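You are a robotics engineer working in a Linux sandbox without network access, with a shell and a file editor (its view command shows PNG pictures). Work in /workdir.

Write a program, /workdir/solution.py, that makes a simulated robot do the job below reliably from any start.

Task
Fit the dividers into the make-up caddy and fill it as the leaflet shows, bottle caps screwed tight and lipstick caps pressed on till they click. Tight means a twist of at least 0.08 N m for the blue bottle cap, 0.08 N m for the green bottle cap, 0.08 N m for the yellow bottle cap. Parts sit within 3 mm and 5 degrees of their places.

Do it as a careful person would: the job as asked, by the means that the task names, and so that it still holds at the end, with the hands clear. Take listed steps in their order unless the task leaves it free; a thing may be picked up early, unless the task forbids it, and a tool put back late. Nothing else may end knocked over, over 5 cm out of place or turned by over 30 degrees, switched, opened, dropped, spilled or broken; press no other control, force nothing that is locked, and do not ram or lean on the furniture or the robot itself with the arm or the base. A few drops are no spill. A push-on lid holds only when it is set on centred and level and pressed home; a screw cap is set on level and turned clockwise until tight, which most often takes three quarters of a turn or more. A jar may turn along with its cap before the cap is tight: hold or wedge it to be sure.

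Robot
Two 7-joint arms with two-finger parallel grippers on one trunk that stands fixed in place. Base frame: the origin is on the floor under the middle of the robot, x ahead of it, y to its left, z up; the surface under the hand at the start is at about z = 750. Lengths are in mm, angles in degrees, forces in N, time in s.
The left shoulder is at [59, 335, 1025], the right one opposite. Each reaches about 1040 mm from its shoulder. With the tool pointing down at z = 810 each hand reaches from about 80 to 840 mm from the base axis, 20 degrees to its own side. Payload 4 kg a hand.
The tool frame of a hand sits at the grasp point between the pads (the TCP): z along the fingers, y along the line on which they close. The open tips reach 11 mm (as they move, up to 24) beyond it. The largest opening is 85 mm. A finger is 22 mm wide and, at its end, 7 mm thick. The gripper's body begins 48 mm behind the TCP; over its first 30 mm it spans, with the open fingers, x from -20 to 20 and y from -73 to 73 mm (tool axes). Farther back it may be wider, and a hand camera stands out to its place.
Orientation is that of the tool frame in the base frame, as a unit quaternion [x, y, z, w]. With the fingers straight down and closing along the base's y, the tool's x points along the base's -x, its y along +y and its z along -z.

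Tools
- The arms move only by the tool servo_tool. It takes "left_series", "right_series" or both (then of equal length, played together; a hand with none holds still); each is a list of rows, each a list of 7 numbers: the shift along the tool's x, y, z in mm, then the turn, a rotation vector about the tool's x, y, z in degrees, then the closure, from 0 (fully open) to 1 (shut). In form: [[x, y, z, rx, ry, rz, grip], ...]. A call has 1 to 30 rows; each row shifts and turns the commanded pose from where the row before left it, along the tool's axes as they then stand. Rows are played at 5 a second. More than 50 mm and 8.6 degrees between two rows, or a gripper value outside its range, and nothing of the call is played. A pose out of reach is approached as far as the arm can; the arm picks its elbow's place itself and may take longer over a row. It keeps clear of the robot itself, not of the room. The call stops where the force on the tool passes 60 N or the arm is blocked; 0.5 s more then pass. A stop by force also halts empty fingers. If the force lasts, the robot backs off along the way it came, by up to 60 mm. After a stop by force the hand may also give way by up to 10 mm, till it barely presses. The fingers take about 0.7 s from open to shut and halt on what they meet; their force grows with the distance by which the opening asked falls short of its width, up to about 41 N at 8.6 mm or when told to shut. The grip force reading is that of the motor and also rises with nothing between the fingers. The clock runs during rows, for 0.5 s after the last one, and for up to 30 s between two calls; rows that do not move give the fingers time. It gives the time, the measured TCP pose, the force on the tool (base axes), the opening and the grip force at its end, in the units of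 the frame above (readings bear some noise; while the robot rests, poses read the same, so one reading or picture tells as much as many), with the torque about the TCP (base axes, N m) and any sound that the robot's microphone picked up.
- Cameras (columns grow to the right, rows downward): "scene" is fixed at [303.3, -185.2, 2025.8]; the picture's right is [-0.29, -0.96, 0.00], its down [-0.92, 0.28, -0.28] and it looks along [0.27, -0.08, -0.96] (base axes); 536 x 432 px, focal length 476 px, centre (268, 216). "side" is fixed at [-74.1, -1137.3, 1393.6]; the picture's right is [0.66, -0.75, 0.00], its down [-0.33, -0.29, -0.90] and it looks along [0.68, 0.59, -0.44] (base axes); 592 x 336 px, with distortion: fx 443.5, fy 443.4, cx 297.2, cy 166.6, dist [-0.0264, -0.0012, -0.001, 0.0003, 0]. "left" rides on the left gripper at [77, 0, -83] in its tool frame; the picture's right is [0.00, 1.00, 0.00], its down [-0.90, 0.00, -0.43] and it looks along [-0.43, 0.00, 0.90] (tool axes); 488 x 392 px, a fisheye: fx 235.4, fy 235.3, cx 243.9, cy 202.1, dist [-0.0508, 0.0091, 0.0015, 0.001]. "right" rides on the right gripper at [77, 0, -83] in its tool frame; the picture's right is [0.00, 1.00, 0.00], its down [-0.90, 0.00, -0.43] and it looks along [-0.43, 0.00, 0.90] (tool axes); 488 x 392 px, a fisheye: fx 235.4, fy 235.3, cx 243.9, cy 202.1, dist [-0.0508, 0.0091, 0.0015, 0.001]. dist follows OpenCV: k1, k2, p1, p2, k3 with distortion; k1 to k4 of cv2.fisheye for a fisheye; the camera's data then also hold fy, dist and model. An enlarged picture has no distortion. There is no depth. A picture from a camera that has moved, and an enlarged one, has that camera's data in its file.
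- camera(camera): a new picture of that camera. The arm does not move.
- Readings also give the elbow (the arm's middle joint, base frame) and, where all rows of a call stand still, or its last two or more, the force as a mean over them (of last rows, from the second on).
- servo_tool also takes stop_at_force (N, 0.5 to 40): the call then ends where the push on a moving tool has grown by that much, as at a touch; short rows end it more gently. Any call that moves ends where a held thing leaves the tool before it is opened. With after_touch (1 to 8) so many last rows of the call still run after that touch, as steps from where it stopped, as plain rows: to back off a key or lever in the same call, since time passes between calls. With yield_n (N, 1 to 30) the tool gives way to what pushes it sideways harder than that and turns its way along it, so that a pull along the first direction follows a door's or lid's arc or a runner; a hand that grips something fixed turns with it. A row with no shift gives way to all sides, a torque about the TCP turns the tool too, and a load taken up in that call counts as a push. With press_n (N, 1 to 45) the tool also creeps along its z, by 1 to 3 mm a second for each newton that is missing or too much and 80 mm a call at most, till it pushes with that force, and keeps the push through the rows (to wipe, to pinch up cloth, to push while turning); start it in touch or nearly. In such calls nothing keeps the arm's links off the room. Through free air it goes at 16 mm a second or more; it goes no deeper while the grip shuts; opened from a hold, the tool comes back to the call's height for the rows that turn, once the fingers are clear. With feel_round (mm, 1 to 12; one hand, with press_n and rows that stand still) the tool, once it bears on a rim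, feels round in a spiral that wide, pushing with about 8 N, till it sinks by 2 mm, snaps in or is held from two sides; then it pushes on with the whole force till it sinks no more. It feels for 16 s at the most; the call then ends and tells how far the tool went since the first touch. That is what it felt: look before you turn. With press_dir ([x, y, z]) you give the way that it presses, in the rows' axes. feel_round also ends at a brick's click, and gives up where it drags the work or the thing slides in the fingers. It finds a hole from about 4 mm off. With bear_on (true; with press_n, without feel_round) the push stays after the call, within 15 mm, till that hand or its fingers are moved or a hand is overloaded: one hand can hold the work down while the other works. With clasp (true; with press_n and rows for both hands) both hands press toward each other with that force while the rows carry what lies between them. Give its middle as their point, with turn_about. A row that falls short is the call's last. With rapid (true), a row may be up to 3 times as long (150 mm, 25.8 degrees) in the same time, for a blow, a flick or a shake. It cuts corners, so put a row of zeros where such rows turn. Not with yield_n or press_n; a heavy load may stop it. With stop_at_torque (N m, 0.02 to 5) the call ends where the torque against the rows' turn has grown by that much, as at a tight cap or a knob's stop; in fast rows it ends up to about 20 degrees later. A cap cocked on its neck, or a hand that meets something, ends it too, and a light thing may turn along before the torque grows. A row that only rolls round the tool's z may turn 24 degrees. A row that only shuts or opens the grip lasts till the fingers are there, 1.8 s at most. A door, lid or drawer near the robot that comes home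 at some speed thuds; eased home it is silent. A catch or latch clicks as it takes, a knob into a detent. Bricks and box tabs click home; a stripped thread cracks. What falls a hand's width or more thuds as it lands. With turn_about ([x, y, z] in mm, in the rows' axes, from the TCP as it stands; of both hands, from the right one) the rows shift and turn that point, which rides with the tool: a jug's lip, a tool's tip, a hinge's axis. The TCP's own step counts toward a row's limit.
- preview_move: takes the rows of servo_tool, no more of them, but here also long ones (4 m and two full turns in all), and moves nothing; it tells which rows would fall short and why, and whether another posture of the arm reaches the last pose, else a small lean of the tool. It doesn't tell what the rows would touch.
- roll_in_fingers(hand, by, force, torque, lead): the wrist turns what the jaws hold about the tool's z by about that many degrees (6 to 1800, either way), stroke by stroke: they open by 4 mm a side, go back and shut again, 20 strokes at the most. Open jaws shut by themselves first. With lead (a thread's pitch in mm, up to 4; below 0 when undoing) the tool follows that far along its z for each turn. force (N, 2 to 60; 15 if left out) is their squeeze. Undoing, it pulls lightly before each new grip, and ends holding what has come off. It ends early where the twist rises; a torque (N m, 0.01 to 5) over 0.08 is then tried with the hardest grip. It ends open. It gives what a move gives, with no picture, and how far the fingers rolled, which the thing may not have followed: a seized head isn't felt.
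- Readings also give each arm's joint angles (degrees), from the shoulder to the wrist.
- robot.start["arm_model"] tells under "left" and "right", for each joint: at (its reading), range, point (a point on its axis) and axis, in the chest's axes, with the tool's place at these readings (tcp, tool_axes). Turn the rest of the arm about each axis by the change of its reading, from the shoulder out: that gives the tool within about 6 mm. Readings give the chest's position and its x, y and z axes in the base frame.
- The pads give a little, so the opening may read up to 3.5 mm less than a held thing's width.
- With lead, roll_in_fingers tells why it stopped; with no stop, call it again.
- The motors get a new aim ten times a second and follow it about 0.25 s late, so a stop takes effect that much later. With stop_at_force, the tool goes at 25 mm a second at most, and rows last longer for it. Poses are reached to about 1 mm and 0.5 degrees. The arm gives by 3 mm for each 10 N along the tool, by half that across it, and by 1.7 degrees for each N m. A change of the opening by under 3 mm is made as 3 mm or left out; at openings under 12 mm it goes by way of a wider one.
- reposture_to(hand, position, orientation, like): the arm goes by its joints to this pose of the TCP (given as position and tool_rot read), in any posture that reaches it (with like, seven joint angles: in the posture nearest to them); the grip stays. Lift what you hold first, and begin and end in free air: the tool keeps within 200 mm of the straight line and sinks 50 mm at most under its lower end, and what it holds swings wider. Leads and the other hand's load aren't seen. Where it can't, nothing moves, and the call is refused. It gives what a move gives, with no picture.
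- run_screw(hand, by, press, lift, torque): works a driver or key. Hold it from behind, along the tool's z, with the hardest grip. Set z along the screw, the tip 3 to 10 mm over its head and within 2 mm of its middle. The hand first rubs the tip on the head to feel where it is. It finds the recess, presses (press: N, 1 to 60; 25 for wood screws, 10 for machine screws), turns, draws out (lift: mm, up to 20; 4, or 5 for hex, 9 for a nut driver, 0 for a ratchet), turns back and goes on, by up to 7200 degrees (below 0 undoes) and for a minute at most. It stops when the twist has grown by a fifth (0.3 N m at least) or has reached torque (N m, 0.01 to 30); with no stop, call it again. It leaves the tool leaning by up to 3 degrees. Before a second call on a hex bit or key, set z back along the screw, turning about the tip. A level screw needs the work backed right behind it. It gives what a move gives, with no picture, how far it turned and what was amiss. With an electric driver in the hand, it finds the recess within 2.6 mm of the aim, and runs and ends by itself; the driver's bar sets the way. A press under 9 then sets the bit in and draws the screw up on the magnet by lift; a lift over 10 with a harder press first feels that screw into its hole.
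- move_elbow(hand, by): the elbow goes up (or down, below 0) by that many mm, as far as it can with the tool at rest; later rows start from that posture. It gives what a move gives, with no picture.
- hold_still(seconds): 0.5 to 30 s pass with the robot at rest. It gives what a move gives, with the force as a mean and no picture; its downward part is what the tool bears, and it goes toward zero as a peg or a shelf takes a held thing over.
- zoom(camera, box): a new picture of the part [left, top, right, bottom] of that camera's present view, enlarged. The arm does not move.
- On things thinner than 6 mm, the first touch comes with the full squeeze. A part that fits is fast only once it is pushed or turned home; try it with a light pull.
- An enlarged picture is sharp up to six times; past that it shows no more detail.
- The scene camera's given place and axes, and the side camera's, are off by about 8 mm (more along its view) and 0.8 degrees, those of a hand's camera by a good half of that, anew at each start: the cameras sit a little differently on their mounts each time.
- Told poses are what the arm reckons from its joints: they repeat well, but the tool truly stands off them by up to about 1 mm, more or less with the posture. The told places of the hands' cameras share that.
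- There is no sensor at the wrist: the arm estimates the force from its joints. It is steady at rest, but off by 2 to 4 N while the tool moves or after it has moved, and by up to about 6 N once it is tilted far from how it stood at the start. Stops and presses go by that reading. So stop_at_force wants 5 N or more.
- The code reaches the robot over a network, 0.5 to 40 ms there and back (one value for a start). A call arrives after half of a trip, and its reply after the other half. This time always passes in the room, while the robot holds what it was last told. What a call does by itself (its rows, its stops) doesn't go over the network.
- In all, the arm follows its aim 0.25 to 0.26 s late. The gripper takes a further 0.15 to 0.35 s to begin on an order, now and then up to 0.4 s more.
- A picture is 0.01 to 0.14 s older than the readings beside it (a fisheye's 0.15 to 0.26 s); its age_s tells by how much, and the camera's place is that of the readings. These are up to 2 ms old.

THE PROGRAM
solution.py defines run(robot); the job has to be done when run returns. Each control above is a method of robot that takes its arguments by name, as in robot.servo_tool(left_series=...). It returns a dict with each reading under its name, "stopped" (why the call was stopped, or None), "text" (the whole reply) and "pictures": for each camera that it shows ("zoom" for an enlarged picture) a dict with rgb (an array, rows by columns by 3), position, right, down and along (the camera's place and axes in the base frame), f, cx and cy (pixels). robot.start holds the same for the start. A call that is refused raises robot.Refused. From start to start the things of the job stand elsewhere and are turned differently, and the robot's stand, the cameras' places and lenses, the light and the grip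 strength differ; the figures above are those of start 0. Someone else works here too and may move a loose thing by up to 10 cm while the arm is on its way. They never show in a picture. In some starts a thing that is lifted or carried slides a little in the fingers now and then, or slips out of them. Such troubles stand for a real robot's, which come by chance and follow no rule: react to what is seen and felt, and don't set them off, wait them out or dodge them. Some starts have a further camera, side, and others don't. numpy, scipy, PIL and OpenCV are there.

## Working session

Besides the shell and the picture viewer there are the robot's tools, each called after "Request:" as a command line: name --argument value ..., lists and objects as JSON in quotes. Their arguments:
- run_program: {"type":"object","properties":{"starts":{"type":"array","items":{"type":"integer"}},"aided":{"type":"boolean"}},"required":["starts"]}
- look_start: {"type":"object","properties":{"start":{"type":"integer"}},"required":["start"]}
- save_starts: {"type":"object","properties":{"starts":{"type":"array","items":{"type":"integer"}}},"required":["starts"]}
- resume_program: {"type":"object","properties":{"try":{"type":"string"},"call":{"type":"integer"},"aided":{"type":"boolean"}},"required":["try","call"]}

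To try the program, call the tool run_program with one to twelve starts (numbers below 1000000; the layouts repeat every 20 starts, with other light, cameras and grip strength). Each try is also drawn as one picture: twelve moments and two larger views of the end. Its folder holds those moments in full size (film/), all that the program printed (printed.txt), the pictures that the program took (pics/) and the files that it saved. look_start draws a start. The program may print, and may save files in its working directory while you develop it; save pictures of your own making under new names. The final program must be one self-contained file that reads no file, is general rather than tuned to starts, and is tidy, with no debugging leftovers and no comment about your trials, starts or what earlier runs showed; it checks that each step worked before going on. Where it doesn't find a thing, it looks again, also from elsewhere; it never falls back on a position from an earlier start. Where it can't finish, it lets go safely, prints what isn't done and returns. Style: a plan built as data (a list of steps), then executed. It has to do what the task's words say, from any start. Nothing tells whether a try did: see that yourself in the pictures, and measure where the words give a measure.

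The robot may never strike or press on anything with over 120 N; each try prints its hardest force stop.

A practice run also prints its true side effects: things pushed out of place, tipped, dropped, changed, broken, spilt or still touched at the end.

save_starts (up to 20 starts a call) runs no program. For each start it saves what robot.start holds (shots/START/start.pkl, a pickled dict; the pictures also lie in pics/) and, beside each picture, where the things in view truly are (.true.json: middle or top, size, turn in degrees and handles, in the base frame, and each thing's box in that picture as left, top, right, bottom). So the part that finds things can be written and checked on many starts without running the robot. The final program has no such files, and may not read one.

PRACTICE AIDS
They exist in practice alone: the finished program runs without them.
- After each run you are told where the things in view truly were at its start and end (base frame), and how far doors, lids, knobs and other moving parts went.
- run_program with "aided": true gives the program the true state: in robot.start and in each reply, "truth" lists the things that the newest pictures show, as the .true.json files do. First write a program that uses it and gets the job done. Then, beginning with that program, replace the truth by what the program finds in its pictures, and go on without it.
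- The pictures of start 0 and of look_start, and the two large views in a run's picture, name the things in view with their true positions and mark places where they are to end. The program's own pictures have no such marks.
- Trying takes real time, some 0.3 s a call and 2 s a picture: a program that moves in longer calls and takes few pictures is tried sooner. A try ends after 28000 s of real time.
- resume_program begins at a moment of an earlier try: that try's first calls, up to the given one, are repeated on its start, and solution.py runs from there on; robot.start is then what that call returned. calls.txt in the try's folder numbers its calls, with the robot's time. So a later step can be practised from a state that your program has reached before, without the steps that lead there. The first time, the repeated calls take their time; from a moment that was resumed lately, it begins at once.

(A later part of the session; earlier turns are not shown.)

```bash
cd /workdir; cat src/f_job.py
```

```text
# ------------------------------------------------------------------ the plan

FLOOR = 8.0  # the caddy's floor above its foot
BOTTLES = {"blue": -44, "green": 0, "yellow": 44}  # places along the caddy
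LIPSTICKS = {"red": -44, "orange": 0, "purple": 44}
THINGS = {"caddy": ("caddy", "cream"), "rack": ("rack", "wood"), "long divider": ("long divider", "pink"),
          "first short divider": ("short divider", "pink"), "second short divider": ("short divider", "pink"),
          **{f"{c} {kind}": (kind, c) for c in BOTTLES for kind in ("bottle", "bottle cap")},
          **{f"{c} {kind}": (kind, c) for c in LIPSTICKS for kind in ("lipstick", "lipstick cap")}}

# What is done, with which part, to which other thing, and the part's place in that thing's frame.
Step = namedtuple("Step", "action part base place")
PLAN = [
    Step("calibrate_cameras", "the cameras", None, None),
    Step("take_stock", "the desk", None, None),
    Step("set_out", "caddy", None, None),
    Step("slot_in", "long divider", "caddy", shift(0, -5, FLOOR)),
    Step("slot_in", "first short divider", "caddy", shift(-22, 0, FLOOR) @ turn(z=90)),
    Step("slot_in", "second short divider", "caddy", shift(22, 0, FLOOR) @ turn(z=90)),
    *[Step("stand_in", f"{c} bottle", "caddy", shift(x, 17, FLOOR)) for c, x in BOTTLES.items()],
    *[Step("screw_on", f"{c} bottle cap", f"{c} bottle", shift(z=66)) for c in BOTTLES],
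    *[Step("stand_in", f"{c} lipstick", "caddy", shift(x, -22, FLOOR)) for c, x in LIPSTICKS.items()],
    *[Step("press_on", f"{c} lipstick cap", f"{c} lipstick", shift(z=42)) for c in LIPSTICKS],
    Step("look_over", "all parts", "caddy", None)]
TRIES = 10  # for each step

WORK_X = 365.0  # the free strip of desk in front of the mat, where both arms reach straight down
LEANS = (0, 8, -8, 16, -16)
TIGHT = 0.08  # the twist that a bottle cap has to bear
SURPLUS = 0.4  # how much more than that it has to bear in sum over its last strokes, for the reading is noisy


def alike(thing, pose):
    """The poses in which a thing is as good as in this one."""
    turns = {"caddy": (0, 180), "long divider": (0, 180), "short divider": (0,),
             "bottle": SQUARE_ON, "closed bottle": SQUARE_ON}.get(thing.kind, ANY_WAY)
    return [pose @ turn(z=yaw) for yaw in turns]


def nearest_alike(thing, pose):
    """Of those poses, the one that is nearest to how the thing stands."""
    if "lipstick" in thing.kind:
        return pose @ turn(z=heading((inverse(pose) @ thing.pose)[:, 0]))
    return min(alike(thing, pose), key=lambda other: np.linalg.norm(rotation_vector(inverse(other) @ thing.pose)))


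def upright(thing, height):
    return shift(*thing.centre[:2], height) @ turn(z=heading(thing.pose[:, 0]))


def misfit(thing, pose):
    """How far a thing is from a pose, as a share of the 3 mm and 5 degrees that are allowed."""
    pose = nearest_alike(thing, pose)
    return max(np.linalg.norm(carry(pose, thing.middle) - thing.centre) / 3,
               np.linalg.norm(rotation_vector(inverse(pose) @ thing.pose)) / 5)


# ------------------------------------------------------------------ knowing where things are

class Lookout:
    """What is known of the things on the desk, and the ways of finding out."""

    def __init__(self, robot):
        self.arms = [Arm(robot, "left"), Arm(robot, "right")]
        self.things = {name: Thing(*what) for name, what in THINGS.items()}
        self.caddy = self.things["caddy"]
        self.mat, self.out, self.searches = None, set(self.arms), 0

    def use(self, arm):
        """Make room for this arm by parking the other."""
        for other in self.out - {arm}:
            other.park()
        self.out = {arm} - {None}
        return arm

    def park(self):
        self.use(None)

    def holder(self, thing):
        return next((arm for arm in self.arms if arm.held is thing), None)

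    def others(self, thing=None):
        return [t for t in self.things.values() if t.pose is not None and t is not thing and not self.holder(t)]

    def bodies_near(self, thing):
        return [t.body() for t in self.others(thing) if np.linalg.norm(t.centre - thing.centre) < 130]

    def set_pose(self, thing, pose):
        """Record a thing's pose; what stands in or on it goes along."""
        thing.pose = pose
        if thing.base:
            thing.place = inverse(thing.base.pose) @ pose
        for other in self.things.values():
            if other.base is thing:
                self.set_pose(other, pose @ other.place)

    def calibrate_cameras(self, *_):
        for arm in self.arms:
            self.use(arm).grip(Arm.SPAN)
            for x, y in ((350, 100), (330, 160), (370, 60)):
                arm.travel(tool_pose((x, y * arm.side, 830), 90 * arm.side, 33))
                match, arm.white = calibrate(arm.picture((124, 192, 364, 382)))
                arm.mount = match.pose
                if match.score > 0.8:
                    break
            else:
                raise Fault(f"the {arm.name} camera cannot be calibrated")

    def wide_view(self, arm, tool):
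        self.use(arm).travel(tool)
        if not arm.held:
            arm.grip(Arm.SPAN)
        return arm.look()

    def survey(self, views):
        """Wide views of the whole mat, from in front and from above, and later on of the free desk;
        from elsewhere each time."""
        aside = 40 * np.sin(2 * self.searches)
        self.searches += 1
        views = views + [self.wide_view(arm, tool_pose((480, y * arm.side - 20 + aside, 960), 30 * arm.side, -20))
                         for arm in self.arms[::-1] for y in (230, 60)]
        mat = self.mat or Survey(views).mat
        if mat is None:
            raise Fault("the mat is not to be seen")
        views += [self.wide_view(arm, tool_pose((*carry(mat.pose, (-30, y * arm.side + aside, 0))[:2], 960), 180, 15))
                  for arm in self.arms for y in (80, 260)]
        if self.mat:
            views += [self.wide_view(arm, tool_pose((WORK_X + aside, y * arm.side, 940), 90 * arm.side, 10))
                      for arm in self.arms[::-1] for y in (260, 90)]
        return Survey(views, self.mat)

    def find(self, thing, survey, least, thorough):
        """Look for a thing in a survey; one that is not seen there keeps its pose."""
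        shapes = [thing] + [Thing("full rack", "wood")] * (thing.kind == "rack")
        likely = [] if thing.pose is None else [shift(z=min(MAT_Z + 2 - thing.lowest(thing.pose), 0)) @ thing.pose]
        match = best_of(survey.find(shape, self.others(thing), likely, thorough) for shape in shapes)
        if match.score < (0.6 if thing is self.caddy and likely else least):
            return False
        earlier, thing.pose, thing.checked = thing.pose, match.pose, False
        if thing is self.caddy and earlier is not None and earlier[:3, 0] @ thing.pose[:3, 0] < 0:
            thing.pose = thing.pose @ turn(z=180)
        self.settle(thing)
        thing.steady &= thing is self.caddy or not thorough
        return True

    def find_all(self, views=(), wanted=None):
        survey = self.survey(list(views))
        self.mat = self.arms[0].mat = self.arms[1].mat = survey.mat
        for thing in self.things.values():
            if not (thing.base or self.holder(thing) or self.find(thing, survey, 0.25, thing is wanted)):
                thing.pose = thing.pose if thing is self.caddy else None

    def look_round(self, thing, least):
        """Look for a thing and its neighbours round where it is thought to be. Returns the views and the outcome."""
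        spot = np.r_[thing.centre[:2], MAT_Z]
        self.searches += 1
        views = [self.wide_view(*self.vantage(spot, spot + 70 * level(angle) + 200 * UP))
                 for angle in 50 * self.searches + np.array([0, 120, 240])]
        survey = Survey(views, self.mat, spot)
        for other in self.others(thing):
            if not other.base and other.size[0] < 130 and np.linalg.norm(other.centre - spot) < 120:
                self.find(other, survey, 0.6, False)
        return views, self.find(thing, survey, least, True)

    def find_again(self, thing, everywhere):
        """Look for a thing round where it was last, and then, if need be, everywhere."""
        views, found = ([], False) if thing.pose is None else self.look_round(thing, 0.7)
        if everywhere or not found:
            self.find_all(views, thing)
            if thing.pose is not None:
                self.look_round(thing, 0.6)

    def settle(self, thing):
        """Take a thing that stands in the rack, well on the mat or well off it to be exactly upright."""
        foot, rack = thing.pose[:3, 3], self.things["rack"]
        in_rack = "divider" in thing.kind and rack.pose is not None and rack.gap(foot) < 0
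        height = MAT_Z + 6 if in_rack else self.mat.support(foot)
        level_ground = thing.size[0] > 50 or abs(self.mat.margin(foot)) > 0.7 * thing.size[0]
        thing.steady = thing.tilt < 13 and level_ground and abs(foot[2] - height) < 5
        self.set_pose(thing, upright(thing, height) if thing.steady else thing.pose)

    def measure(self, thing, views, spread=SLIDING, reaches=(6, 3, 1.5, 1)):
        """Fit a resting thing afresh, unless others hide it; less of it has to show in the caddy."""
        others, points = self.bodies_near(thing), carry(thing.pose, thing.skin[::10])
        if all(view.shows(points, others).mean() < 0.25 for view in views):
            return 0
        match = fit(resting(thing, spread=spread), views, others, reaches)
        if match.score < (0.35 if thing.base else 0.5):
            thing.refuted.append(thing.pose)
            raise Fault(f"the {thing} is not where it was", thing)
        self.set_pose(thing, match.pose)
        return match.score

    def vantage(self, point, eye):
        """The arm and pose that best bring a camera to eye, looking at the point."""
        options = []
        for arm, yaw, lean in itertools.product(self.arms, range(0, 360, 20), range(-15, 50, 15)):
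            tool = tool_pose((0, 0, 0), yaw, lean)
            tool = arm.aloft(shift(*eye - carry(tool, CAMERA_MOUNT[:3, 3])) @ tool)
            for back in (0, 80, 160):
                nearer = shift(*back * unit((arm.shoulder - eye) * (1, 1, 0))) @ tool
                aside = angle_between(carry(inverse(nearer @ CAMERA_MOUNT), point), np.array([0, -0.25, 1]))
                change = np.linalg.norm(rotation_vector(inverse(arm.pose) @ tool))
                cost = arm.strain(nearer) + (aside / 18) ** 2 + change / 60 + 2 * (arm not in self.out) + back / 10
                options.append((cost, arm, nearer))
        cost, arm, tool = min(options, key=lambda option: option[0])
        if cost == np.inf:
            raise Fault("no camera can be brought there")
        return arm, tool

    def close_up(self, thing, offset, *also):
        """A close-up of a thing, and maybe of others with it, from that offset."""
        arm, tool = self.vantage(thing.centre, thing.centre + offset)
        self.use(arm).travel(tool)
        return arm.look(np.vstack([carry(t.pose, t.corners) for t in (thing, *also)]))

    def examine(self, thing):
        """Measure a thing that may lie or lean from three sides, and see which way round it is.
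        If it looks just the same resting level on the mat or the desk, that is how it rests."""
        if not thing.steady:
            ahead = heading(thing.centre) + 25 * np.sin(self.searches)
            views = [self.close_up(thing, 70 * level(ahead + angle) + 160 * UP) for angle in (70, 180, 290)]
            top = np.array([0, 0, thing.size[2]])
            plumb = shift(*carry(thing.pose, top)) @ thing.levelled() @ shift(*-top)
            matches = [above_desk(thing, fit(resting(thing, pose, LOOSE), views, self.bodies_near(thing)))
                       for pose in (thing.pose, plumb, thing.pose @ thing.flipped())]
            thing.pose = max(matches, key=lambda match: match.score - 0.08 * (match is matches[-1])).pose
            score = self.measure(thing, views, LOOSE)
            flat = shift(*thing.centre[:2]) @ thing.rested(thing.levelled(), self.mat.support(thing.centre))
            match = fit(resting(thing, flat), views, self.bodies_near(thing))
            ground = min(self.mat.support(corner) for corner in carry(thing.pose, thing.corners))
            lifted = shift(z=max(ground - thing.lowest(thing.pose), 0)) @ thing.pose
            thing.pose = match.pose if match.score > score - 0.08 else lifted
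        thing.checked = self.orient(thing) if "cap" in thing.kind or "divider" in thing.kind else True

    def orient(self, thing):
        """Find out which way round a caddy, a divider or a cap is, by facing its marks. Returns whether they show."""
        facing = thing.pose[:3, 1 if "divider" in thing.kind else 2]
        facing = facing * (1, 1, 0) * np.sign(facing @ ((WORK_X, 0, 2000) - thing.centre))
        views = []
        for ahead, aside in ((140, 15), (120, -45), (-140, 45)):
            views.append(self.close_up(thing, ahead * facing + aside * thing.pose[:3, 0] + 165 * UP))
            self.measure(thing, views[::-1])
            pose = right_way_round(thing, views, self.bodies_near(thing))
            if pose is not None:
                self.set_pose(thing, pose)
                return True
        return False

    def inspect(self, *parts):
        """Measure the caddy and a part or a row of parts in it, from above on two sides."""
        middle = (np.mean([part.centre for part in parts], 0) - self.caddy.centre) * (1, 1, 0)
        side = self.caddy.pose[:3, 1 if parts[0].kind == "long divider" else 0]
        views = [self.close_up(self.caddy, middle + aside * side + 185 * UP, *parts) for aside in (-45, 45)]
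        self.measure_caddy(views)
        for part in parts:
            self.measure_part(part, views)

    def measure_caddy(self, views):
        """The caddy may have been pushed round by the work."""
        last = self.caddy.pose
        starts = [last] + [shift(*part.centre) @ turn(z=angle) @ shift(*-part.centre) @ last
                           for part in self.others() if part.kind == "closed bottle" for angle in (-8, -16, -24)]
        best = Match(last, 0)
        for start in starts:
            if best.score < 0.75:
                self.set_pose(self.caddy, start)
                best = best_of([best, fit(resting(self.caddy), views, self.bodies_near(self.caddy))])
        self.set_pose(self.caddy, best.pose if best.score > 0.55 else last)
        if best.score <= 0.55:
            raise Fault("the caddy is not where it was", self.caddy)

    def measure_part(self, part, views):
        """Of a divider only the top edge stands out in the caddy. Other parts may lean in their cells,
        and a bottle may have turned with its cap."""
        self.set_pose(part, upright(part, self.caddy.pose[2, 3] + FLOOR))
        others = self.bodies_near(part)
        if "divider" in part.kind:
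            top = Thing(part.kind, part.colour)
< truncated lines 282-353 >
...7), any_colour=thing.kind == "lipstick cap") for drop in drops]
            match = max(matches, key=lambda match: match.score + 0.1 * (match is matches[0]))
            if match.score > 0.8:
                break
        if np.linalg.norm(carry(match.pose - expected, thing.corners), axis=1).max() > limit:
            return None
        arm.hold, thing.pose = inverse(arm.pose) @ match.pose, match.pose
        return match.score

    def make_sure_of_load(self, arm):
        """The same over the bare desk, where the load has to show plainly."""
        if self.check_load(arm) < 0.45:
            raise Fault(f"the {arm.held} has shifted in the fingers", arm.held)

    def release(self, arm, base=None):
        thing = arm.held
        arm.let_go()
        thing.base, thing.checked = base, base is not None
        self.set_pose(thing, thing.pose)
        arm.rise()

    def put_down(self, arm, goal):
        thing = arm.held
        arm.travel(shift(z=28) @ goal @ inverse(arm.hold))
        self.make_sure_of_load(arm)
        arm.move(shift(z=20) @ goal @ inverse(arm.hold))
        self.lower(arm, goal @ inverse(arm.hold))
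        self.release(arm)
        thing.pose = goal
        self.settle(thing)

    def lay_aside(self):
        """Let go of whatever is held on the free desk, however it may lie in the fingers."""
        for arm in self.arms:
            if thing := arm.held:
                spot = min(self.free_spots(thing), key=lambda spot: np.linalg.norm(spot[:3, 3] - arm.shoulder))
                tool = tool_pose(spot[:3, 3] + 20 * UP, 130 * arm.side)
                self.use(arm).travel(arm.aloft(tool))
                arm.feel(tool, 3, 7)
                self.release(arm)
                thing.pose = shift(z=DESK_Z - thing.lowest(thing.pose)) @ thing.pose
                self.settle(thing)

    def free_spots(self, thing):
        spots = [np.array([WORK_X, y, DESK_Z]) for y in (170, -170, 230, -230)]
        return [shift(*spot) for spot in spots if all(t.gap(spot + 10 * UP) > 50 for t in self.others(thing))][:2]

    def bring_near(self, thing):
        """Put a thing on the free desk: standing if that can be done in one go, or else lying with its top
        away from the robot, ready to be stood up, or else as it is."""
        def turned(attitudes, yaws=range(0, 360, 30)):
            return [turn(z=yaw) @ attitude for attitude in attitudes for yaw in yaws]

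        if "divider" in thing.kind:
            choices = [turned(turn(x=angle) for angle in angles) for angles in ((-90, 90), (-135, -45, 45, 135))]
        else:
            lying = [turn(y=90) @ turn(z=yaw) for yaw in MOVING_GRIPS[thing.kind][0].yaws]
            choices = [turned([np.eye(4)]), turned(lying, range(-60, 61, 30))]
        tries = [(MOVING_GRIPS, limit, attitudes) for limit in (45, 100) for attitudes in choices]
        for grips, limit, attitudes in tries + [(CRAMPED_GRIPS, 400, turned([np.eye(4), thing.levelled()]))]:
            goals = [spot @ thing.rested(attitude, 0) for spot in self.free_spots(thing) for attitude in attitudes]
            transfer = self.plan(thing, grips, range(-180, 180, 10), goals, limit=limit,
                                 liking=lambda arm, tool: 3 * (tool[1, 3] * arm.side < 0))
            if transfer:
                break
        self.put_down(self.take(thing, transfer), transfer.goal)

    def hand_over(self, divider, first, goals):
        """Pick a flat divider up by its edges and pass it to the other hand, which takes it by its faces."""
        giver = self.take(divider, first)
        giver.travel(first.goal @ inverse(giver.hold))
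        self.make_sure_of_load(giver)
        second = self.plan(divider, WORKING_GRIPS, [0], goals, arms=[arm for arm in self.arms if arm is not giver])
        if second is None:
            raise Fault(f"the {divider} cannot be passed on", divider)
        self.out.add(second.arm)
        second.arm.grip(second.opening)
        second.arm.travel(divider.pose @ second.grasp @ shift(z=-60))
        self.pinch(divider, second)
        giver.let_go()
        giver.move(giver.pose @ shift(z=-60), 15)
        return second

    def fetch(self, part, goals, leans, **options):
        """Have a part in a hand, held so that it can be put at one of the goals. Returns that transfer."""
        meetings = [shift(430, y, 890) @ turn(x=lean) @ turn(z=yaw) @ shift(*-part.middle)
                    for y in (-140, 140) for lean in (-45, 45) for yaw in (0, 180)]
        for _ in range(4):
            if not part.checked:
                self.examine(part)
            if part.checked:
                if transfer := self.plan(part, WORKING_GRIPS, leans, goals, **options):
                    self.take(part, transfer)
                    return transfer
                if transfer := self.plan(part, PASSING_GRIPS, range(-30, 31, 10), meetings,
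                                         liking=lambda arm, tool: 0 if tool[1, 2] * arm.side < 0 else np.inf):
                    return self.hand_over(part, transfer, goals)
            self.bring_near(part)
        raise Fault(f"there is no good grip on the {part}", part)

    def line_up(self, part, base, place, leans, rise, **options):
        """Hold a part straight above its place. Returns the arm and the tool's pose at that place."""
        if part.pose is None:
            raise Fault(f"the {part} is not to be seen", part)
        if not self.holder(part):
            transfer = self.fetch(part, alike(part, base.pose @ place), leans, **options)
            transfer.arm.aim = inverse(base.pose) @ transfer.goal
        arm = self.holder(part)

        def tool():
            return base.pose @ arm.aim @ inverse(arm.hold)

        for last in (False, False, True):
            self.use(arm).travel(arm.aloft(shift(*tool()[:2, 0] * -55) @ tool()))
            self.make_sure_of_load(arm)
            first = arm.look(carry(base.pose, base.corners))
            self.measure(base, [first])
            arm.travel(shift(z=rise) @ tool())
            if last or self.check_load(arm, limit=2) is not None:
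                break
        self.measure(base, [arm.look(carry(base.pose, base.corners)), first], reaches=(3, 1.5, 1))
        arm.move(shift(z=rise - 4) @ tool(), within=0.8)
        return arm, tool()

    def lower(self, arm, goal):
        """Lower the load till it touches. Returns how far above the goal it has stopped."""
        if not arm.feel(shift(z=6) @ goal, 3, 10):
            arm.feel(shift(z=-4) @ goal, 1.5, 7)
        return arm.pose[2, 3] - goal[2, 3]


# ------------------------------------------------------------------ the steps

class Job(Handler):
    """The steps of the plan, each of which raises a Fault unless it has worked."""

    def __init__(self, robot):
        super().__init__(robot)
        self.done = set()  # the parts whose steps are done

    def name(self, thing):
        return next(name for name, other in self.things.items() if other is thing)

    def take_stock(self, *_):
        """Find all things; one that is not seen now is looked for again when its turn comes."""
        self.find_all()

    def set_out(self, caddy, *_):
        """Bring the caddy to where both hands can work in it, and see which way round it is."""
        if caddy.pose is None:
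            raise Fault("the caddy is not to be seen", caddy)
        goals = alike(caddy, shift(WORK_X, 0, DESK_Z) @ turn(z=90))
        if self.holder(caddy):
            self.put_down(self.holder(caddy), nearest_alike(caddy, goals[0]))
        elif not caddy.steady or misfit(caddy, goals[0]) > 5:
            transfer = self.plan(caddy, WORKING_GRIPS, LEANS + (24, -24), goals, limit=400)
            self.put_down(self.take(caddy, transfer), transfer.goal)
        if not self.orient(caddy):
            raise Fault("cannot tell which way round the caddy is", caddy)

    def slot_in(self, divider, caddy, place):
        if divider.pose is None:
            divider.pose = caddy.pose @ place  # unseen elsewhere, it can only be there
        if self.holder(divider) or misfit(divider, caddy.pose @ place) > 1:
            arm, goal = self.line_up(divider, caddy, place, LEANS, 44)
            if self.lower(arm, goal) > 2:
                arm.press(14, feel_round=3)
                if self.lower(arm, goal) > 10:
                    raise Fault(f"the {divider} does not go in")
            self.release(arm, caddy)
        divider.base, divider.place = caddy, inverse(caddy.pose) @ divider.pose
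        self.inspect(divider)
        if misfit(divider, caddy.pose @ place) > 0.8:
            raise Fault(f"the {divider} is not home")

    def stand_in(self, part, caddy, place):
        if part.pose is None:
            part.pose = caddy.pose @ place  # unseen elsewhere, it can only be there
        if self.holder(part) or part.tilt > 6 or misfit(part, caddy.pose @ place) > 6:
            arm, goal = self.line_up(part, caddy, place, LEANS[:3], 46)
            if self.lower(arm, goal) > 10:
                raise Fault(f"the {part} does not go in")
            self.release(arm, caddy)
        part.base, part.place = caddy, inverse(caddy.pose) @ part.pose
        for allowed in (0.55, 0.6, 0.7, 0.8):
            self.inspect(part)
            if misfit(part, caddy.pose @ place) < allowed:
                return
            if part.tilt > 6:
                raise Fault(f"the {part} leans in its cell")
            self.nudge(part, nearest_alike(part, caddy.pose @ place))
        raise Fault(f"the {part} does not stay in its place")

    def nudge(self, part, goal):
        arm = self.take(part, self.plan(part, WORKING_GRIPS, LEANS[:3], [goal]), 2)
        arm.move(shift(z=4) @ goal @ inverse(arm.hold), within=0.8)
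        arm.feel(shift(z=-3) @ goal @ inverse(arm.hold), 1.5, 6)
        self.release(arm, self.caddy)

    def close(self, base, cap):
        """From now on the two are one thing, which has to be set right in its cell again."""
        self.done = (self.done | {self.name(cap)}) - {self.name(base)}
        del self.things[self.name(cap)]
        base.become("closed " + base.kind)

    def set_on(self, cap, base, place, rise, **options):
        """Have a cap in the hand and resting on its base. Returns the arm and the tool's pose at the place."""
        if cap.base:
            arm = self.take(cap, self.plan(cap, WORKING_GRIPS, [0], [cap.pose], **options), 0)
            return arm, shift(z=(base.pose @ place)[2, 3] - cap.pose[2, 3]) @ arm.pose
        arm, goal = self.line_up(cap, base, place, [0], rise, **options)
        arm.clicked = False
        if self.lower(arm, goal) > 5:
            arm.press(10, feel_round=3)
        if arm.pose[2, 3] - goal[2, 3] > 5:
            raise Fault(f"the {cap} does not go on")
        return arm, goal

    def screw_on(self, cap, bottle, place):
        arm, _ = self.set_on(cap, bottle, place, 20, liking=lambda arm, tool: (150 - arm.twist(tool)) / 60)
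        arm.let_go()
        cap.base = bottle
        self.set_pose(cap, cap.pose)
        spot = carry(cap.pose, WORKING_GRIPS[cap.kind][0].spot) + UP * (fingertip(26) - PAD_INSET - 2)
        surplus = 0
        for _ in range(20):
            tool = tool_pose(spot, yaw_and_lean(arm.pose)[0])
            if arm.twist(tool) < (-115 if surplus > 0.1 else -55):
                arm.travel(tool_pose(spot, heading(spot - arm.shoulder) + 180 + 150))
            else:
                arm.move(tool)
            surplus = max(surplus + self.tighten(arm, min(100, 160 + arm.twist(arm.pose))) - TIGHT, 0)
            if surplus > SURPLUS:
                self.close(bottle, cap)
                return arm.rise()
        raise Fault(f"the {cap} does not get tight")

    @staticmethod
    def tighten(arm, angle):
        """Turn a cap by one stroke, pressing the caddy down. Returns the twist that it bears at the end,
        which is what the reading drops by as the fingers open."""
        arm.grip(0)
        if arm.roll(angle, 8, press_n=12, stop_at_torque=0.25):
            arm.press(12)
            arm.roll(10, 5, press_n=12)
        loaded = arm.torque
        arm.grip(arm.opening + 8)
        free = arm.torque
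        arm.steps([shift(z=-6)])
        return loaded - (free + arm.torque) / 2

    def press_on(self, cap, lipstick, place):
        arm, _ = self.set_on(cap, lipstick, place, 40)
        for force in (12, 20, 28):
            if not arm.clicked:
                arm.press(force)
        if not arm.clicked:
            raise Fault(f"the {cap} does not click")
        arm.let_go()
        self.close(lipstick, cap)
        arm.rise()

    def look_over(self, _, caddy, *__):
        """Make sure that the later work has left all bottles and lipsticks in their places."""
        steps = [step for step in PLAN if step.action == "stand_in"]
        for row in (steps[:3], steps[3:]):
            self.inspect(*(self.things[step.part] for step in row))
        astray = {step.part for step in steps if misfit(self.things[step.part], caddy.pose @ step.place) > 0.8}
        if astray:
            self.done -= astray
            raise Fault("out of place: " + ", ".join(astray))

    def perform(self, step):
        getattr(self, step.action)(self.things.get(step.part), self.things.get(step.base), step.place)
        self.done.add(step.part)

    def recover(self, step, faults):
        """Get the hands clear after the last of a step's faults, and find what has gone missing."""
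        for arm in self.out:
            arm.wait()
            arm.keep_hold()
            arm.rise()
        thing, repeats = getattr(faults[-1], "missing", None), sum(str(f) == str(faults[-1]) for f in faults[:-1])
        if (thing and self.holder(thing)) or (thing is None and repeats):
            self.lay_aside()
        if thing is None:
            return
        if thing is not self.caddy:
            self.done.discard(self.name(thing))
        if thing.base and (self.name(thing) != step.part or not repeats):
            thing = self.caddy
        thing.base = None
        self.find_again(thing, everywhere=repeats > 1)


def run(robot):
    job, faults, stuck = Job(robot), {step.part: [] for step in PLAN}, False
    step = PLAN[0]
    while (left := [other for other in PLAN if other.part not in job.done]) and len(faults[step.part]) < TRIES:
        step = step if stuck else left[0]
        try:
            if stuck:
                job.recover(step, faults[step.part])
            else:
                job.perform(step)
            stuck = False
        except Exception as fault:  # whatever it is, the hands have to come clear
            print(f"{step.part}: {fault}")
            faults[step.part].append(fault)
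            stuck = True
    for ending in (job.lay_aside, job.park):
        try:
            ending()
        except (Fault, robot.Refused) as fault:
            print(fault)
    print("Not done: " + ", ".join(step.part for step in left) if left else "The caddy is filled.")
```

```bash
cd /workdir; sed -n 278,358p src/f_job.py; cat src/e_grasp.py
```

```text
        self.set_pose(part, upright(part, self.caddy.pose[2, 3] + FLOOR))
        others = self.bodies_near(part)
        if "divider" in part.kind:
            top = Thing(part.kind, part.colour)
            top.solids[0].clear_above = 30
            match = fit(Guess(top, part.pose, part.pose @ shift(z=36), (1, 2, 3, 0.01, 1.5, 3)), views, others)
        else:
            match = fit_glossy(resting(part), views, others)
        if match.score < 0.8 and part.kind == "closed bottle":
            match = best_of([match, fit_glossy(resting(part, part.pose @ turn(z=-20)), views, others)])
        if match.score < 0.55 and "divider" not in part.kind:
            leaning = best_of(fit(resting(part, part.pose @ shift(z=30) @ turn(*12 * level(angle)) @ shift(z=-28),
                                          (5, 5, 1, 8, 8, 8)), views, others) for angle in SQUARE_ON)
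            match = leaning if leaning.score > match.score + 0.15 else match
        if match.score < 0.45:
            part.base = None
            raise Fault(f"the {part} is not in its place", part)
        self.set_pose(part, match.pose)


# ------------------------------------------------------------------ taking and putting

class Handler(Lookout):
    """The ways of moving things."""

    def plan(self, thing, grips, leans, goals, liking=lambda arm, tool: 0, arms=None, limit=45):
        obstacles = np.vstack([carry(other.pose, other.skin) for other in self.others(thing)])
        return choose_transfer(arms or self.arms, thing, grips.get(thing.kind, []), leans, goals, obstacles, self.mat,
                               lambda arm, tool: liking(arm, tool) + 0.7 * (arm not in self.out), limit)

    def take(self, thing, transfer, lift=25):
        if transfer is None:
            raise Fault(f"there is no way to take the {thing}", thing)
        self.lay_aside()
        arm, opening = self.use(transfer.arm), transfer.opening
        arm.grip(opening)
        tool = thing.pose @ transfer.grasp
        tips = carry(tool, [(x, y, fingertip(opening)) for x in (-11, 11) for y in (-opening / 2, opening / 2)])
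        between_pads = UP - tool[:3, 1] * tool[2, 1]
        height = carry(thing.pose, thing.skin)[:, 2].max() + 10 - tips[:, 2].min()
        back = shift(*between_pads / between_pads[2] * np.clip(height, 25, 90))
        arm.travel(back @ tool)
        self.measure(thing, [arm.look(carry(thing.pose, thing.corners))], SEATED if thing.base else SLIDING)
        arm.move(back @ thing.pose @ transfer.grasp)
        self.pinch(thing, transfer)
        arm.move(shift(z=lift) @ arm.pose, 8)
        return arm

    @staticmethod
    def pinch(thing, transfer):
        """Bring the open fingers round a thing and shut them on it; back out if it is not there."""
        arm, start, tool = transfer.arm, transfer.arm.pose, thing.pose @ transfer.grasp
        arm.feel(tool, 5, 10)
        if np.linalg.norm(arm.pose[:3, 3] - tool[:3, 3]) < 3.5:
            arm.grip(transfer.width - 9)
        if abs(arm.opening - transfer.width) > 3:
            arm.grip(transfer.opening)
            arm.move(start, 10)
            raise Fault(f"the {thing} is not between the fingers", thing)
        hold, planned = inverse(arm.pose) @ thing.pose, inverse(transfer.grasp)
        arm.hold = shift(hold[0, 3] - planned[0, 3], 0, hold[2, 3] - planned[2, 3]) @ planned
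        arm.held, arm.width, arm.loose = thing, transfer.width, transfer.opening
        thing.base, thing.refuted, thing.steady, thing.checked = None, [], False, False

    def check_load(self, arm, limit=np.inf):
        """Measure how the load lies in the fingers: it may have slid down, and swung if it is held off its middle.
        Returns the score; or None, and nothing is noted, if it seems to have shifted by more than the limit."""
        thing, matches = arm.held, []
        view = arm.look(carry(thing.pose, np.vstack([thing.corners, thing.corners - 12 * UP])), at_load=True)
        arm.keep_hold()
        pads, expected = arm.pose @ shift(z=fingertip(arm.opening) - PAD_INSET), arm.pose @ arm.hold
        lever = abs(np.cross(thing.centre - pads[:3, 3], UP) @ pads[:3, 1])
        spread = (0.7, 0.3, 1, 0.4, min(0.5 + lever / 6, 3), 0.4)
        for drops in ((0, 3.5, 7), (10.5, 14, 17.5, 21)):
            matches += [fit(Guess(thing, shift(z=-drop) @ expected, pads, spread), [view], self.bodies_near(thing),
                            (3, 1.5, 1, 0.7), any_colour=thing.kind == "lipstick cap") for drop in drops]
            match = max(matches, key=lambda match: match.score + 0.1 * (match is matches[0]))
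            if match.score > 0.8:
                break
        if np.linalg.norm(carry(match.pose - expected, thing.corners), axis=1).max() > limit:
            return None


# ------------------------------------------------------------------ choosing how to take and put

PAD_INSET = 8.0  # from the fingertips back to the gripped spot
PALM = -45.0  # no part of the load may lie farther back in the hand

# A spot of the thing that comes between the pads, its width there, the ways the pads may face, how far
# the hand is swung from above round the thing's x axis, how far off the pads' middle the spot is, and
# the gap between each pad and the thing on the way in and out.
Grip = namedtuple("Grip", "spot width yaws swing aside gap", defaults=[0, 0, 6])
ANY_WAY, SQUARE_ON = range(0, 360, 15), range(0, 360, 90)
WORKING_GRIPS = {
    "caddy": [Grip((0, y, 24), 5, (0, 180)) for y in (-39.5, 39.5)]
    + [Grip((x, 14, 24), 5, (90, 270)) for x in (-66.5, 66.5)],
    "long divider": [Grip((0, 0, 27), 4, (0, 180))],
    "short divider": [Grip((13, 0, 27), 4, (0, 180))],
    "bottle": [Grip((0, 0, 50), 33, SQUARE_ON)],
    "bottle cap": [Grip((0, 0, 15), 26, ANY_WAY, gap=4)],
    "closed bottle": [Grip((0, 0, 77), 26, ANY_WAY)],
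    "lipstick": [Grip((0, 0, 53), 17, ANY_WAY)],
    "lipstick cap": [Grip((0, 0, z), 23, ANY_WAY, gap=4) for z in (25, 29)],
    "closed lipstick": [Grip((0, 0, z), 23, ANY_WAY, gap=4) for z in (67, 72)]}
PASSING_GRIPS = {  # edge to edge at one end, which leaves room for the other hand
    kind: [Grip((x, 6 * side, 18), 36, (0, 180), -90 * side) for x in ends for side in (1, -1)]
    for kind, ends in (("long divider", (-48, 48)), ("short divider", (-25,)))}
MOVING_GRIPS = {
    **{kind: [Grip((x, 6 * side, 18), 36, (0, 180), -90 * side) for x in spots for side in (1, -1)]
       + [Grip((x, 0, z), 4, (0, 180), swing) for x in spots for z, swing in ((27, 0), (9, 180))]
       for kind, spots in (("long divider", (-52, -36, 0, 36, 52)), ("short divider", (-25, 10, 25)))},
    **dict.fromkeys(("bottle", "closed bottle"), [Grip((0, 0, z), 33, SQUARE_ON) for z in (42, 25)]),
    **dict.fromkeys(("lipstick", "closed lipstick"), [Grip((0, 0, 29), 23, ANY_WAY)]),
    "bottle cap": [Grip((0, 0, z), 26, ANY_WAY) for z in (12, 16)],
    "lipstick cap": [Grip((0, 0, z), 23, ANY_WAY) for z in (20, 25)]}
CRAMPED_GRIPS = {  # for a thing that lies against another: near either end, or end to end
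    **MOVING_GRIPS,
    **{kind: [Grip((0, 0, z), width, WORKING_GRIPS[kind][0].yaws, 0, x, 3) for z, width in spots for x in (-5, 5)]
       + [Grip((0, 0, length / 2), length, (0, 180), swing, x, 3) for swing in (90, -90) for x in (-5, 5)]
       for kind, length, spots in (("bottle", 73, ((12, 33), (50, 33))), ("lipstick", 71, ((10, 23), (51, 17))),
                                   ("bottle cap", 20, ((7, 26), (13, 26))), ("lipstick cap", 35, ((9, 23), (26, 23))))}}

# The arm, the tool's pose in the thing's frame, the pads' distance when shut and when open, the thing's new pose.
Transfer = namedtuple("Transfer", "arm grasp width opening goal")


def clearance(tool, opening, obstacles, mat):
    """The least distance of the hand in that pose from the desk and from the obstacles' points."""
    solids = hand_solids(round(opening))
    near = carry(inverse(tool), obstacles)
    near = near[(near[:, 2] < 32) & (abs(near[:, 1]) < 85) & (abs(near[:, 0] - 25) < 90)]
    corners = carry(tool, np.vstack([solid.points for solid in solids]))
    lowest = corners[np.argmin(corners[:, 2])]
    floor = lowest[2] - (MAT_Z if mat.margin(lowest) > -15 else DESK_Z)
    return min([floor + 2] + [solid.distance(near[abs(near[:, 2] - solid.middle[2]) < solid.half[2] + 10])
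                              .min(initial=99) for solid in solids])


def slant(tools):
    """The cost of not pointing straight down, and of pads that are not level with each other."""
    angle = np.degrees(np.arccos(np.clip(-tools[..., 2, 2], -1, 1)))
    return np.where(angle < 72, angle / 10 + (angle / 35) ** 2 + 10 * abs(tools[..., 2, 1]), np.inf)


def choose_transfer(arms, thing, grips, leans, goals, obstacles, mat, liking, limit):
    """The easiest way to take a thing and to put it at one of the goals; None if all cost over the limit.

    Leans are turns of the hand about its closing line, away from straight along the thing."""
    options = []
    for arm, grip, lean in itertools.product(arms, grips, leans):
        for yaw in grip.yaws:
            grasp = shift(*grip.spot) @ turn(x=grip.swing) @ tool_pose((0, 0, 0), yaw, lean)
            grasp = grasp @ shift(grip.aside, 0, PAD_INSET - fingertip(grip.width))
            take = thing.pose @ grasp
            if slant(take) < np.inf and carry(inverse(grasp), thing.corners)[:, 2].min() > PALM:
                cost = arm.strain(take) + slant(take) + np.linalg.norm(thing.centre - arm.shoulder) / 100
                options.append((cost, Transfer(arm, grasp, grip.width, grip.width + 2 * grip.gap, None)))

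    def trouble(arm, tool, grasp, opening):
        """How hard it is to get the open hand to this pose, and the load away from it."""
        strain = arm.strain(arm.raised(tool, opening, (thing, inverse(grasp))))
        gap = clearance(tool, opening, obstacles, mat) if strain < np.inf else 0
        return np.inf if gap < 0.5 else strain + max(7 - gap, 0)

    best, known = (limit, None), {}
    for cost, option in sorted(options, key=lambda option: option[0]):
        if cost >= best[0]:
            break
        arm, grasp, _, opening, _ = option
        cost += trouble(arm, thing.pose @ grasp, grasp, opening)
        puts = np.array(goals) @ grasp
        costs = cost + slant(puts) / 2
        for k in np.argsort(costs):
            if costs[k] >= best[0]:
                break
            key = arm.name, (puts[k].round(1) + 0.0).tobytes()
            if key not in known:
                known[key] = arm.strain(puts[k]) + liking(arm, puts[k])
                if known[key] < np.inf:
                    known[key] += trouble(arm, puts[k], grasp, opening)
            if costs[k] + known[key] < best[0]:
                best = costs[k] + known[key], option._replace(goal=goals[k])
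    return best[1]
```

```bash
cd /workdir; cat src/d_arm.py; sed -n 1,140p runs/047_start306/calls.txt | cut -c1-200 | tail -90; ls runs/047_start306/pics | head -120 | tr '\n' ' '
```

```text
# ------------------------------------------------------------------ the arms

class Fault(Exception):
    """Something went wrong that another try may mend, if need be after looking for a thing."""

    def __init__(self, message, missing=None):
        super().__init__(message)
        self.missing = missing


DOWN = turn(y=180)  # fingers down, camera on the robot's side
CLEAR_Z = 850.0  # whatever stays above this height passes over all the things
SAG = 10.0  # a load is carried that much higher, in case it slides down in the fingers
PARKED = np.array([370.0, 340.0, 930.0])  # where the left hand waits; the right one opposite
ROOMY = np.array([420.0, 200.0, 1000.0])  # where it has room to swing


def tool_pose(position, yaw, lean=0.0):
    """Fingers down and turned by yaw, then leant so that they point towards the camera's side."""
    return shift(*position) @ turn(z=yaw) @ DOWN @ turn(y=lean)


def yaw_and_lean(pose):
    """Split a tool's orientation into a turn about the vertical and a level rotation vector."""
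    lean = swing_between(-UP, pose[:3, 2])
    return heading(-(turn(*-lean) @ pose)[:3, 0]), lean


class Arm:
    """One arm with its gripper and camera."""

    UPPER, FORE, WRIST = 420.8, 314.4, 309.0
    SPAN = 85.2
    BERTH = 12.0  # to be given to the furnishings
    EXTREMES = [(107, y, z) for y in (-23, 23) for z in (-75, -190)] + [(0, -73, -60), (0, 73, -60)]

    def __init__(self, robot, name):
        self.robot, self.name = robot, name
        self.side = 1 if name == "left" else -1
        start = robot.start
        chest = pose_of(np.transpose(start["chest axes"]), start["chest position"])
        self.shoulder = carry(chest, start["arm_model"][name]["point"][1])
        self.lens = start["pictures"][name]
        self.mount, self.white = CAMERA_MOUNT, (1, 1, 1)
        self.closure, self.clicked = 0.0, False
        self.held, self.hold = None, None  # the load and its pose in the tool frame
        self.width, self.loose = 0, 0  # the load's width, and the opening that frees it
        self.aim = None  # the load's goal in the frame of its base
        self.mat, self.missed = None, []  # missed: poses at which the arm did not arrive
        self.tangled = False  # whether its posture is in doubt
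        self.note(start)

    def note(self, reply):
        """Take over the readings of a reply."""
        self.reply, self.settled = reply, False
        rotation = Rotation.from_quat(reply[self.name + "_tool_rot"]).as_matrix()
        self.pose = pose_of(rotation, reply[self.name + "_position"])
        self.opening, self.joints = max(reply[self.name + "_grip_width"], 0), reply[self.name + "_joint angles"]
        self.tangled |= self.joints[1] < -25 or self.joints[5] < -10  # the shoulder or the wrist has flipped over
        self.force, self.torque = np.linalg.norm(reply[self.name + "_ft_force"]), reply[self.name + "_moment"][2]
        self.clicked |= bool(re.search(r"heard:.*(snap|click)", reply.get("text", "")))
        if self.held:
            self.held.pose = self.pose @ self.hold

    def wait(self):
        self.note(self.robot.hold_still(seconds=0.5))

    def keep_hold(self):
        """Make sure that the load is still between the fingers."""
        if self.held and self.opening < self.width - 3:
            thing, self.held = self.held, None
            raise Fault(f"the {thing} has slipped from the fingers", thing)

    # what the arm can reach

    def twist(self, pose):
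        """Roughly the last joint's angle: zero with the camera facing away from the shoulder."""
        return wrap(yaw_and_lean(pose)[0] - heading(pose[:3, 3] - self.shoulder) - 180)

    def posture(self, pose):
        """Where the wrist is in that pose, and the elbow if it is held high."""
        wrist = pose[:3, 3] - self.WRIST * pose[:3, 2]
        span, along = np.linalg.norm(wrist - self.shoulder), unit(wrist - self.shoulder)
        slope = np.arccos(np.clip((span ** 2 + self.FORE ** 2 - self.UPPER ** 2) / (2 * span * self.FORE), -1, 1))
        return wrist, wrist - self.FORE * (along * np.cos(slope) - unit(UP - along * along[2]) * np.sin(slope))

    def room(self, pose):
        """How far the hand and the forearm stay from the furnishings, even with the elbow swung out."""
        if self.mat is None:
            return np.inf
        wrist, elbow = self.posture(pose)
        links = np.vstack([np.linspace(wrist, elbow + (0, 60 * self.side, 0), 6), carry(pose, (0, 0, -80))])
        return min(self.mat.room(links).min() - 50, self.mat.room(carry(pose, self.EXTREMES)).min())

    def strain(self, pose):
        """How awkward a pose is for this arm; infinite out of reach.
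        The wrist may flip over where the hand does not droop below the line of the forearm."""
        wrist, elbow = self.posture(pose)
        span, twist = np.linalg.norm(wrist - self.shoulder), abs(self.twist(pose))
        bend = angle_between(wrist - elbow, pose[:3, 2])
        below = np.cross(level(heading(wrist - self.shoulder) + 90), wrist - elbow)
        droop = 90 - angle_between(below, pose[:3, 2])
        apart = np.linalg.norm(wrist[:2] - PARKED[:2] * (1, -self.side))
        if not 310 < span < 722 or wrist[0] < 200 or bend > 104 or twist > 162 or apart < 250:
            return np.inf
        missed = any(np.linalg.norm(pose[:2, 3] - other[:2, 3]) < 60 and np.sum(pose[:3, :3] * other[:3, :3]) > 2.9
                     for other in self.missed)
        return (max(span - 690, 0) / 30 + max(twist - 110, 0) / 50 + max(20 - droop, 0) / 6
                + (max(self.BERTH - self.room(pose), 0) / 2.5) ** 2 + 20 * missed)

    def swerved(self, pose, room):
        """That pose, drawn towards the middle of the desk till it has that much room."""
        for _ in range(30):
            if self.room(pose) >= room:
                break
            pose = shift(*5 * unit((450, 0, 950) - pose[:3, 3])) @ pose
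        return pose

    def raised(self, pose, opening, load=None):
        """That pose, lifted till the hand and its load (a thing and its hold) clear everything."""
        lowest = min(carry(pose, solid.points)[:, 2].min() for solid in hand_solids(round(opening)))
        if load:
            lowest = min(lowest, load[0].lowest(pose @ load[1]) - SAG)
        return shift(z=max(CLEAR_Z - lowest, 0)) @ pose

    def aloft(self, pose):
        """The same for the hand as it is now."""
        return self.raised(pose, self.opening, self.held and (self.held, self.hold))

    # moving

    def play(self, poses, **options):
        """Pass through these poses, one a row. Returns why the robot stopped early, or None."""
        return self.steps([inverse(a) @ b for a, b in zip([self.pose] + poses, poses)], **options)

    def steps(self, steps, **options):
        """Make these steps in the tool's own frame."""
        rows = [[*step[:3, 3].tolist(), *rotation_vector(step).tolist(), self.closure] for step in steps]
        for k in range(0, len(rows), 30):
            self.note(self.robot.servo_tool(**{self.name + "_series": rows[k:k + 30]}, **options))
            self.keep_hold()
            if self.reply["stopped"]:
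                return self.reply["stopped"]
        return None

    def way(self, start, goal, pace):
        """Poses along a straight way, with the yaw changing the way round that the wrist allows."""
        (yaw, lean), (goal_yaw, goal_lean) = yaw_and_lean(start), yaw_and_lean(goal)
        twist = self.twist(start)
        if abs(twist) > 150:
            twist += 360 * round((-self.side * self.joints[6] - twist) / 360)
        swing = wrap(goal_yaw - yaw)
        if abs(swing) > 15:
            sweep = heading(goal[:3, 3] - self.shoulder) - heading(start[:3, 3] - self.shoulder)
            swing = self.twist(goal) - twist + sweep
        step = goal[:3, 3] - start[:3, 3]
        count = max(np.linalg.norm(step) / pace, (abs(swing) + np.linalg.norm(goal_lean - lean)) / 8.2, 1)
        return [shift(*start[:3, 3] + share * step) @ turn(*lean + share * (goal_lean - lean))
                @ turn(z=yaw + share * swing) @ DOWN for share in np.linspace(0, 1, int(np.ceil(count)) + 1)[1:]]

    def follow(self, poses, within=2.5):
        """Move through free air and make sure of arriving."""
        goal = poses[-1]
        for _ in range(3):
            stopped = self.play(poses + [goal])
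            error = inverse(goal) @ self.pose
            off = max(np.linalg.norm(error[:3, 3]), 2 * np.linalg.norm(rotation_vector(error)))
            stopped = stopped or (off > within and self.force > 15 and "it has met something")
            if stopped or off < within or off > 25:
                break
            poses = self.way(self.pose, goal, 10)
        if stopped or off > 6:
            self.missed, self.tangled = self.missed + [goal], True
            raise Fault(f"the {self.name} arm did not arrive ({stopped or 'out of reach'})")

    def move(self, goal, pace=25, within=2.5):
        self.follow(self.way(self.pose, goal, pace), within)

    def rise(self):
        self.untangle()
        self.move(self.aloft(self.pose), 12)

    def untangle(self):
        """If the posture is in doubt, take up the usual one by the joints, high above the free desk."""
        if not self.tangled:
            return
        spot, start = ROOMY * (1, self.side, 1), self.aloft(self.pose)
        self.play(self.way(self.pose, start, 12) + self.way(start, pose_of(start[:3, :3], spot), 30))
        orientation = Rotation.from_matrix(tool_pose(spot, 130 * self.side)[:3, :3]).as_quat()
        self.tangled = False
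        with contextlib.suppress(self.robot.Refused):
            self.note(self.robot.reposture_to(hand=self.name, position=spot.tolist(), orientation=orientation.tolist(),
                                              like=[20 * self.side, 15, 0, 100, 0, 65, -30 * self.side]))
        self.keep_hold()

    def park(self):
        """Wait at the side, with the elbow out of the other arm's way."""
        for _ in range(2):
            self.travel(tool_pose(PARKED * (1, self.side, 1), 130 * self.side))
            self.tangled |= self.reply[self.name + "_elbow"][1] * self.side < 200
            if not self.tangled:
                break

    def travel(self, goal):
        """Go up, across above all things, and down to the goal."""
        self.untangle()
        start, end = self.aloft(self.pose), self.aloft(goal)
        room = min(self.room(start), self.room(end), self.BERTH) - 3
        across = [self.aloft(self.swerved(pose, room)) for pose in self.way(start, end, 30 if self.held else 40)]
        poses = [pose for a, b in zip([start] + across, across) for pose in self.way(a, b, 48)]
        if start[2, 3] > self.pose[2, 3] + 1:
            poses = self.way(self.pose, start, 20) + [start] + poses
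        if end[2, 3] > goal[2, 3] + 1:
            poses += [end] + self.way(end, goal, 20)
        self.follow(poses)

    def feel(self, goal, pace, force):
        """Move straight towards the goal till something pushes back. Returns whether it did."""
        return bool(self.play(self.way(self.pose, goal, pace), stop_at_force=force))

    def press(self, force, **options):
        self.steps([np.eye(4)] * 5, press_n=force, **options)

    def roll(self, angle, pace, **options):
        """Turn about the tool's z, clockwise for a hand that points down."""
        count = max(int(np.ceil(abs(angle) / pace)), 1)
        return self.steps([turn(z=angle / count)] * count, **options)

    def grip(self, opening):
        closure = float(np.clip(1 - opening / self.SPAN, 0, 1))
        if closure != self.closure:
            self.closure = closure
            self.play([self.pose])

    def let_go(self):
        self.held = None
        self.grip(self.loose)

    # looking

    def picture(self, box=None):
        if not self.settled:
            self.wait()
        self.settled = True
        if box is None:
            picture = self.robot.camera(camera=self.name)["pictures"][self.name]
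        else:
            picture = self.robot.zoom(camera=self.name, box=[int(edge) for edge in box])["pictures"]["zoom"]
        self.pose[:3, :3] = (camera_pose(picture) @ inverse(CAMERA_MOUNT))[:3, :3]
        return picture

    def look(self, points=None, at_load=False):
        """A wide view, or a close-up that holds these points."""
        box = None
        if points is not None:
            at = pixels_of(self.lens, carry(inverse(self.pose @ self.mount), points))
            half = np.clip(np.ptp(at, axis=0).max() / 2 + 14, 42, 190)
            middle = np.clip((at.min(0) + at.max(0)) / 2, half, np.array(self.lens["rgb"].shape[1::-1]) - half)
            box = np.r_[middle - half, middle + half]
        picture = self.picture(box)
        hands = [(hand_solids(round(self.opening))[:-1], self.pose.copy())]
        if self.held and not at_load:
            hands.append(self.held.body(self.pose @ self.hold))
        return View(picture, self.pose @ self.mount, self.white, hands)
51 106.9 s servo_tool
52 108.5 s servo_tool
53 113.2 s servo_tool
54 114.2 s hold_still
55 114.2 s zoom
56 115.2 s servo_tool
57 117.1 s servo_tool
58 118.3 s servo_tool
59 119.4 s servo_tool
60 120.9 s servo_tool
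61 121.9 s hold_still
62 123.5 s servo_tool
63 124.9 s servo_tool
64 126.4 s servo_tool
65 127.4 s hold_still
66 127.4 s camera
67 130.5 s servo_tool
68 131.5 s hold_still
69 131.5 s camera
70 134.0 s servo_tool
71 135.0 s hold_still
72 135.1 s camera
73 136.8 s servo_tool
74 140.4 s servo_tool
75 141.4 s hold_still
76 141.4 s zoom
77 142.4 s servo_tool
78 144.3 s servo_tool
79 145.6 s servo_tool
80 146.8 s servo_tool
81 148.3 s servo_tool
82 149.3 s hold_still
83 150.8 s servo_tool
84 153.6 s servo_tool
85 155.3 s servo_tool
86 156.4 s hold_still
87 156.4 s camera
88 159.7 s servo_tool
89 160.7 s hold_still
90 160.8 s camera
91 164.0 s servo_tool
92 165.0 s hold_still
93 165.0 s camera
94 166.7 s servo_tool
95 173.2 s servo_tool
96 174.0 s servo_tool
97 175.0 s hold_still
98 175.0 s zoom
99 176.0 s servo_tool
100 177.9 s servo_tool
101 179.2 s servo_tool
102 180.4 s servo_tool
103 181.9 s servo_tool
104 182.9 s hold_still
105 184.4 s servo_tool
106 187.3 s servo_tool
107 188.8 s servo_tool
108 189.8 s hold_still
109 189.9 s camera
110 192.7 s servo_tool
111 193.7 s hold_still
112 193.7 s camera
113 195.8 s servo_tool
114 196.8 s hold_still
115 196.8 s camera
116 199.4 s servo_tool
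117 203.2 s servo_tool
118 204.2 s hold_still
119 204.2 s camera
120 205.9 s servo_tool
121 207.0 s hold_still
122 207.0 s camera
123 210.7 s servo_tool
124 214.5 s servo_tool
125 215.5 s hold_still
126 215.5 s camera
127 217.2 s servo_tool
128 218.3 s hold_still
129 218.3 s camera
130 223.0 s servo_tool
131 224.1 s hold_still
132 224.1 s camera
133 225.8 s servo_tool
134 226.8 s hold_still
135 226.9 s camera
136 229.2 s servo_tool
137 232.2 s servo_tool
138 233.2 s hold_still
139 233.2 s camera
140 234.9 s servo_tool
000_left.json 000_left.png 000_right.json 000_right.png 000_scene.json 000_scene.png 000_side.json 000_side.png 005_zoom.json 005_zoom.png 010_zoom.json 010_zoom.png 014_right.json 014_right.png 017_right.json 017_right.png 022_left.json 022_left.png 026_left.json 026_left.png 030_left.json 030_left.png 033_left.json 033_left.png 038_right.json 038_right.png 042_right.json 042_right.png 047_zoom.json 047_zoom.png 054_right.json 054_right.png 058_right.json 058_right.png 061_right.json 061_right.png 068_zoom.json 068_zoom.png 081_left.json 081_left.png 084_left.json 084_left.png 088_left.json 088_left.png 093_zoom.json 093_zoom.png 105_left.json 105_left.png 109_left.json 109_left.png 112_left.json 112_left.png 118_zoom.json 118_zoom.png 130_left.json 130_left.png 134_left.json 134_left.png 137_left.json 137_left.png 142_right.json 142_right.png 145_right.json 145_right.png 150_left.json 150_left.png 153_left.json 153_left.png 156_left.json 156_left.png 160_left.json 160_left.png 164_right.json 164_right.png 167_right.json 167_right.png 171_right.json 171_right.png 174_right.json 174_right.png 178_left.json 178_left.png 181_left.json 181_left.png 185_left.json 185_left.png 188_left.json 188_left.png 191_left.json 191_left.png 196_zoom.json 196_zoom.png 208_left.json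 208_left.png 211_left.json 211_left.png 214_left.json 214_left.png 218_right.json 218_right.png 222_right.json 222_right.png 226_left.json 226_left.png 229_left.json 229_left.png 233_left.json 233_left.png 236_left.json 236_left.png 240_right.json 240_right.png 243_right.json 243_right.png 247_right.json 247_right.png 250_right.json 250_right.png 254_left.json 254_left.png 
```

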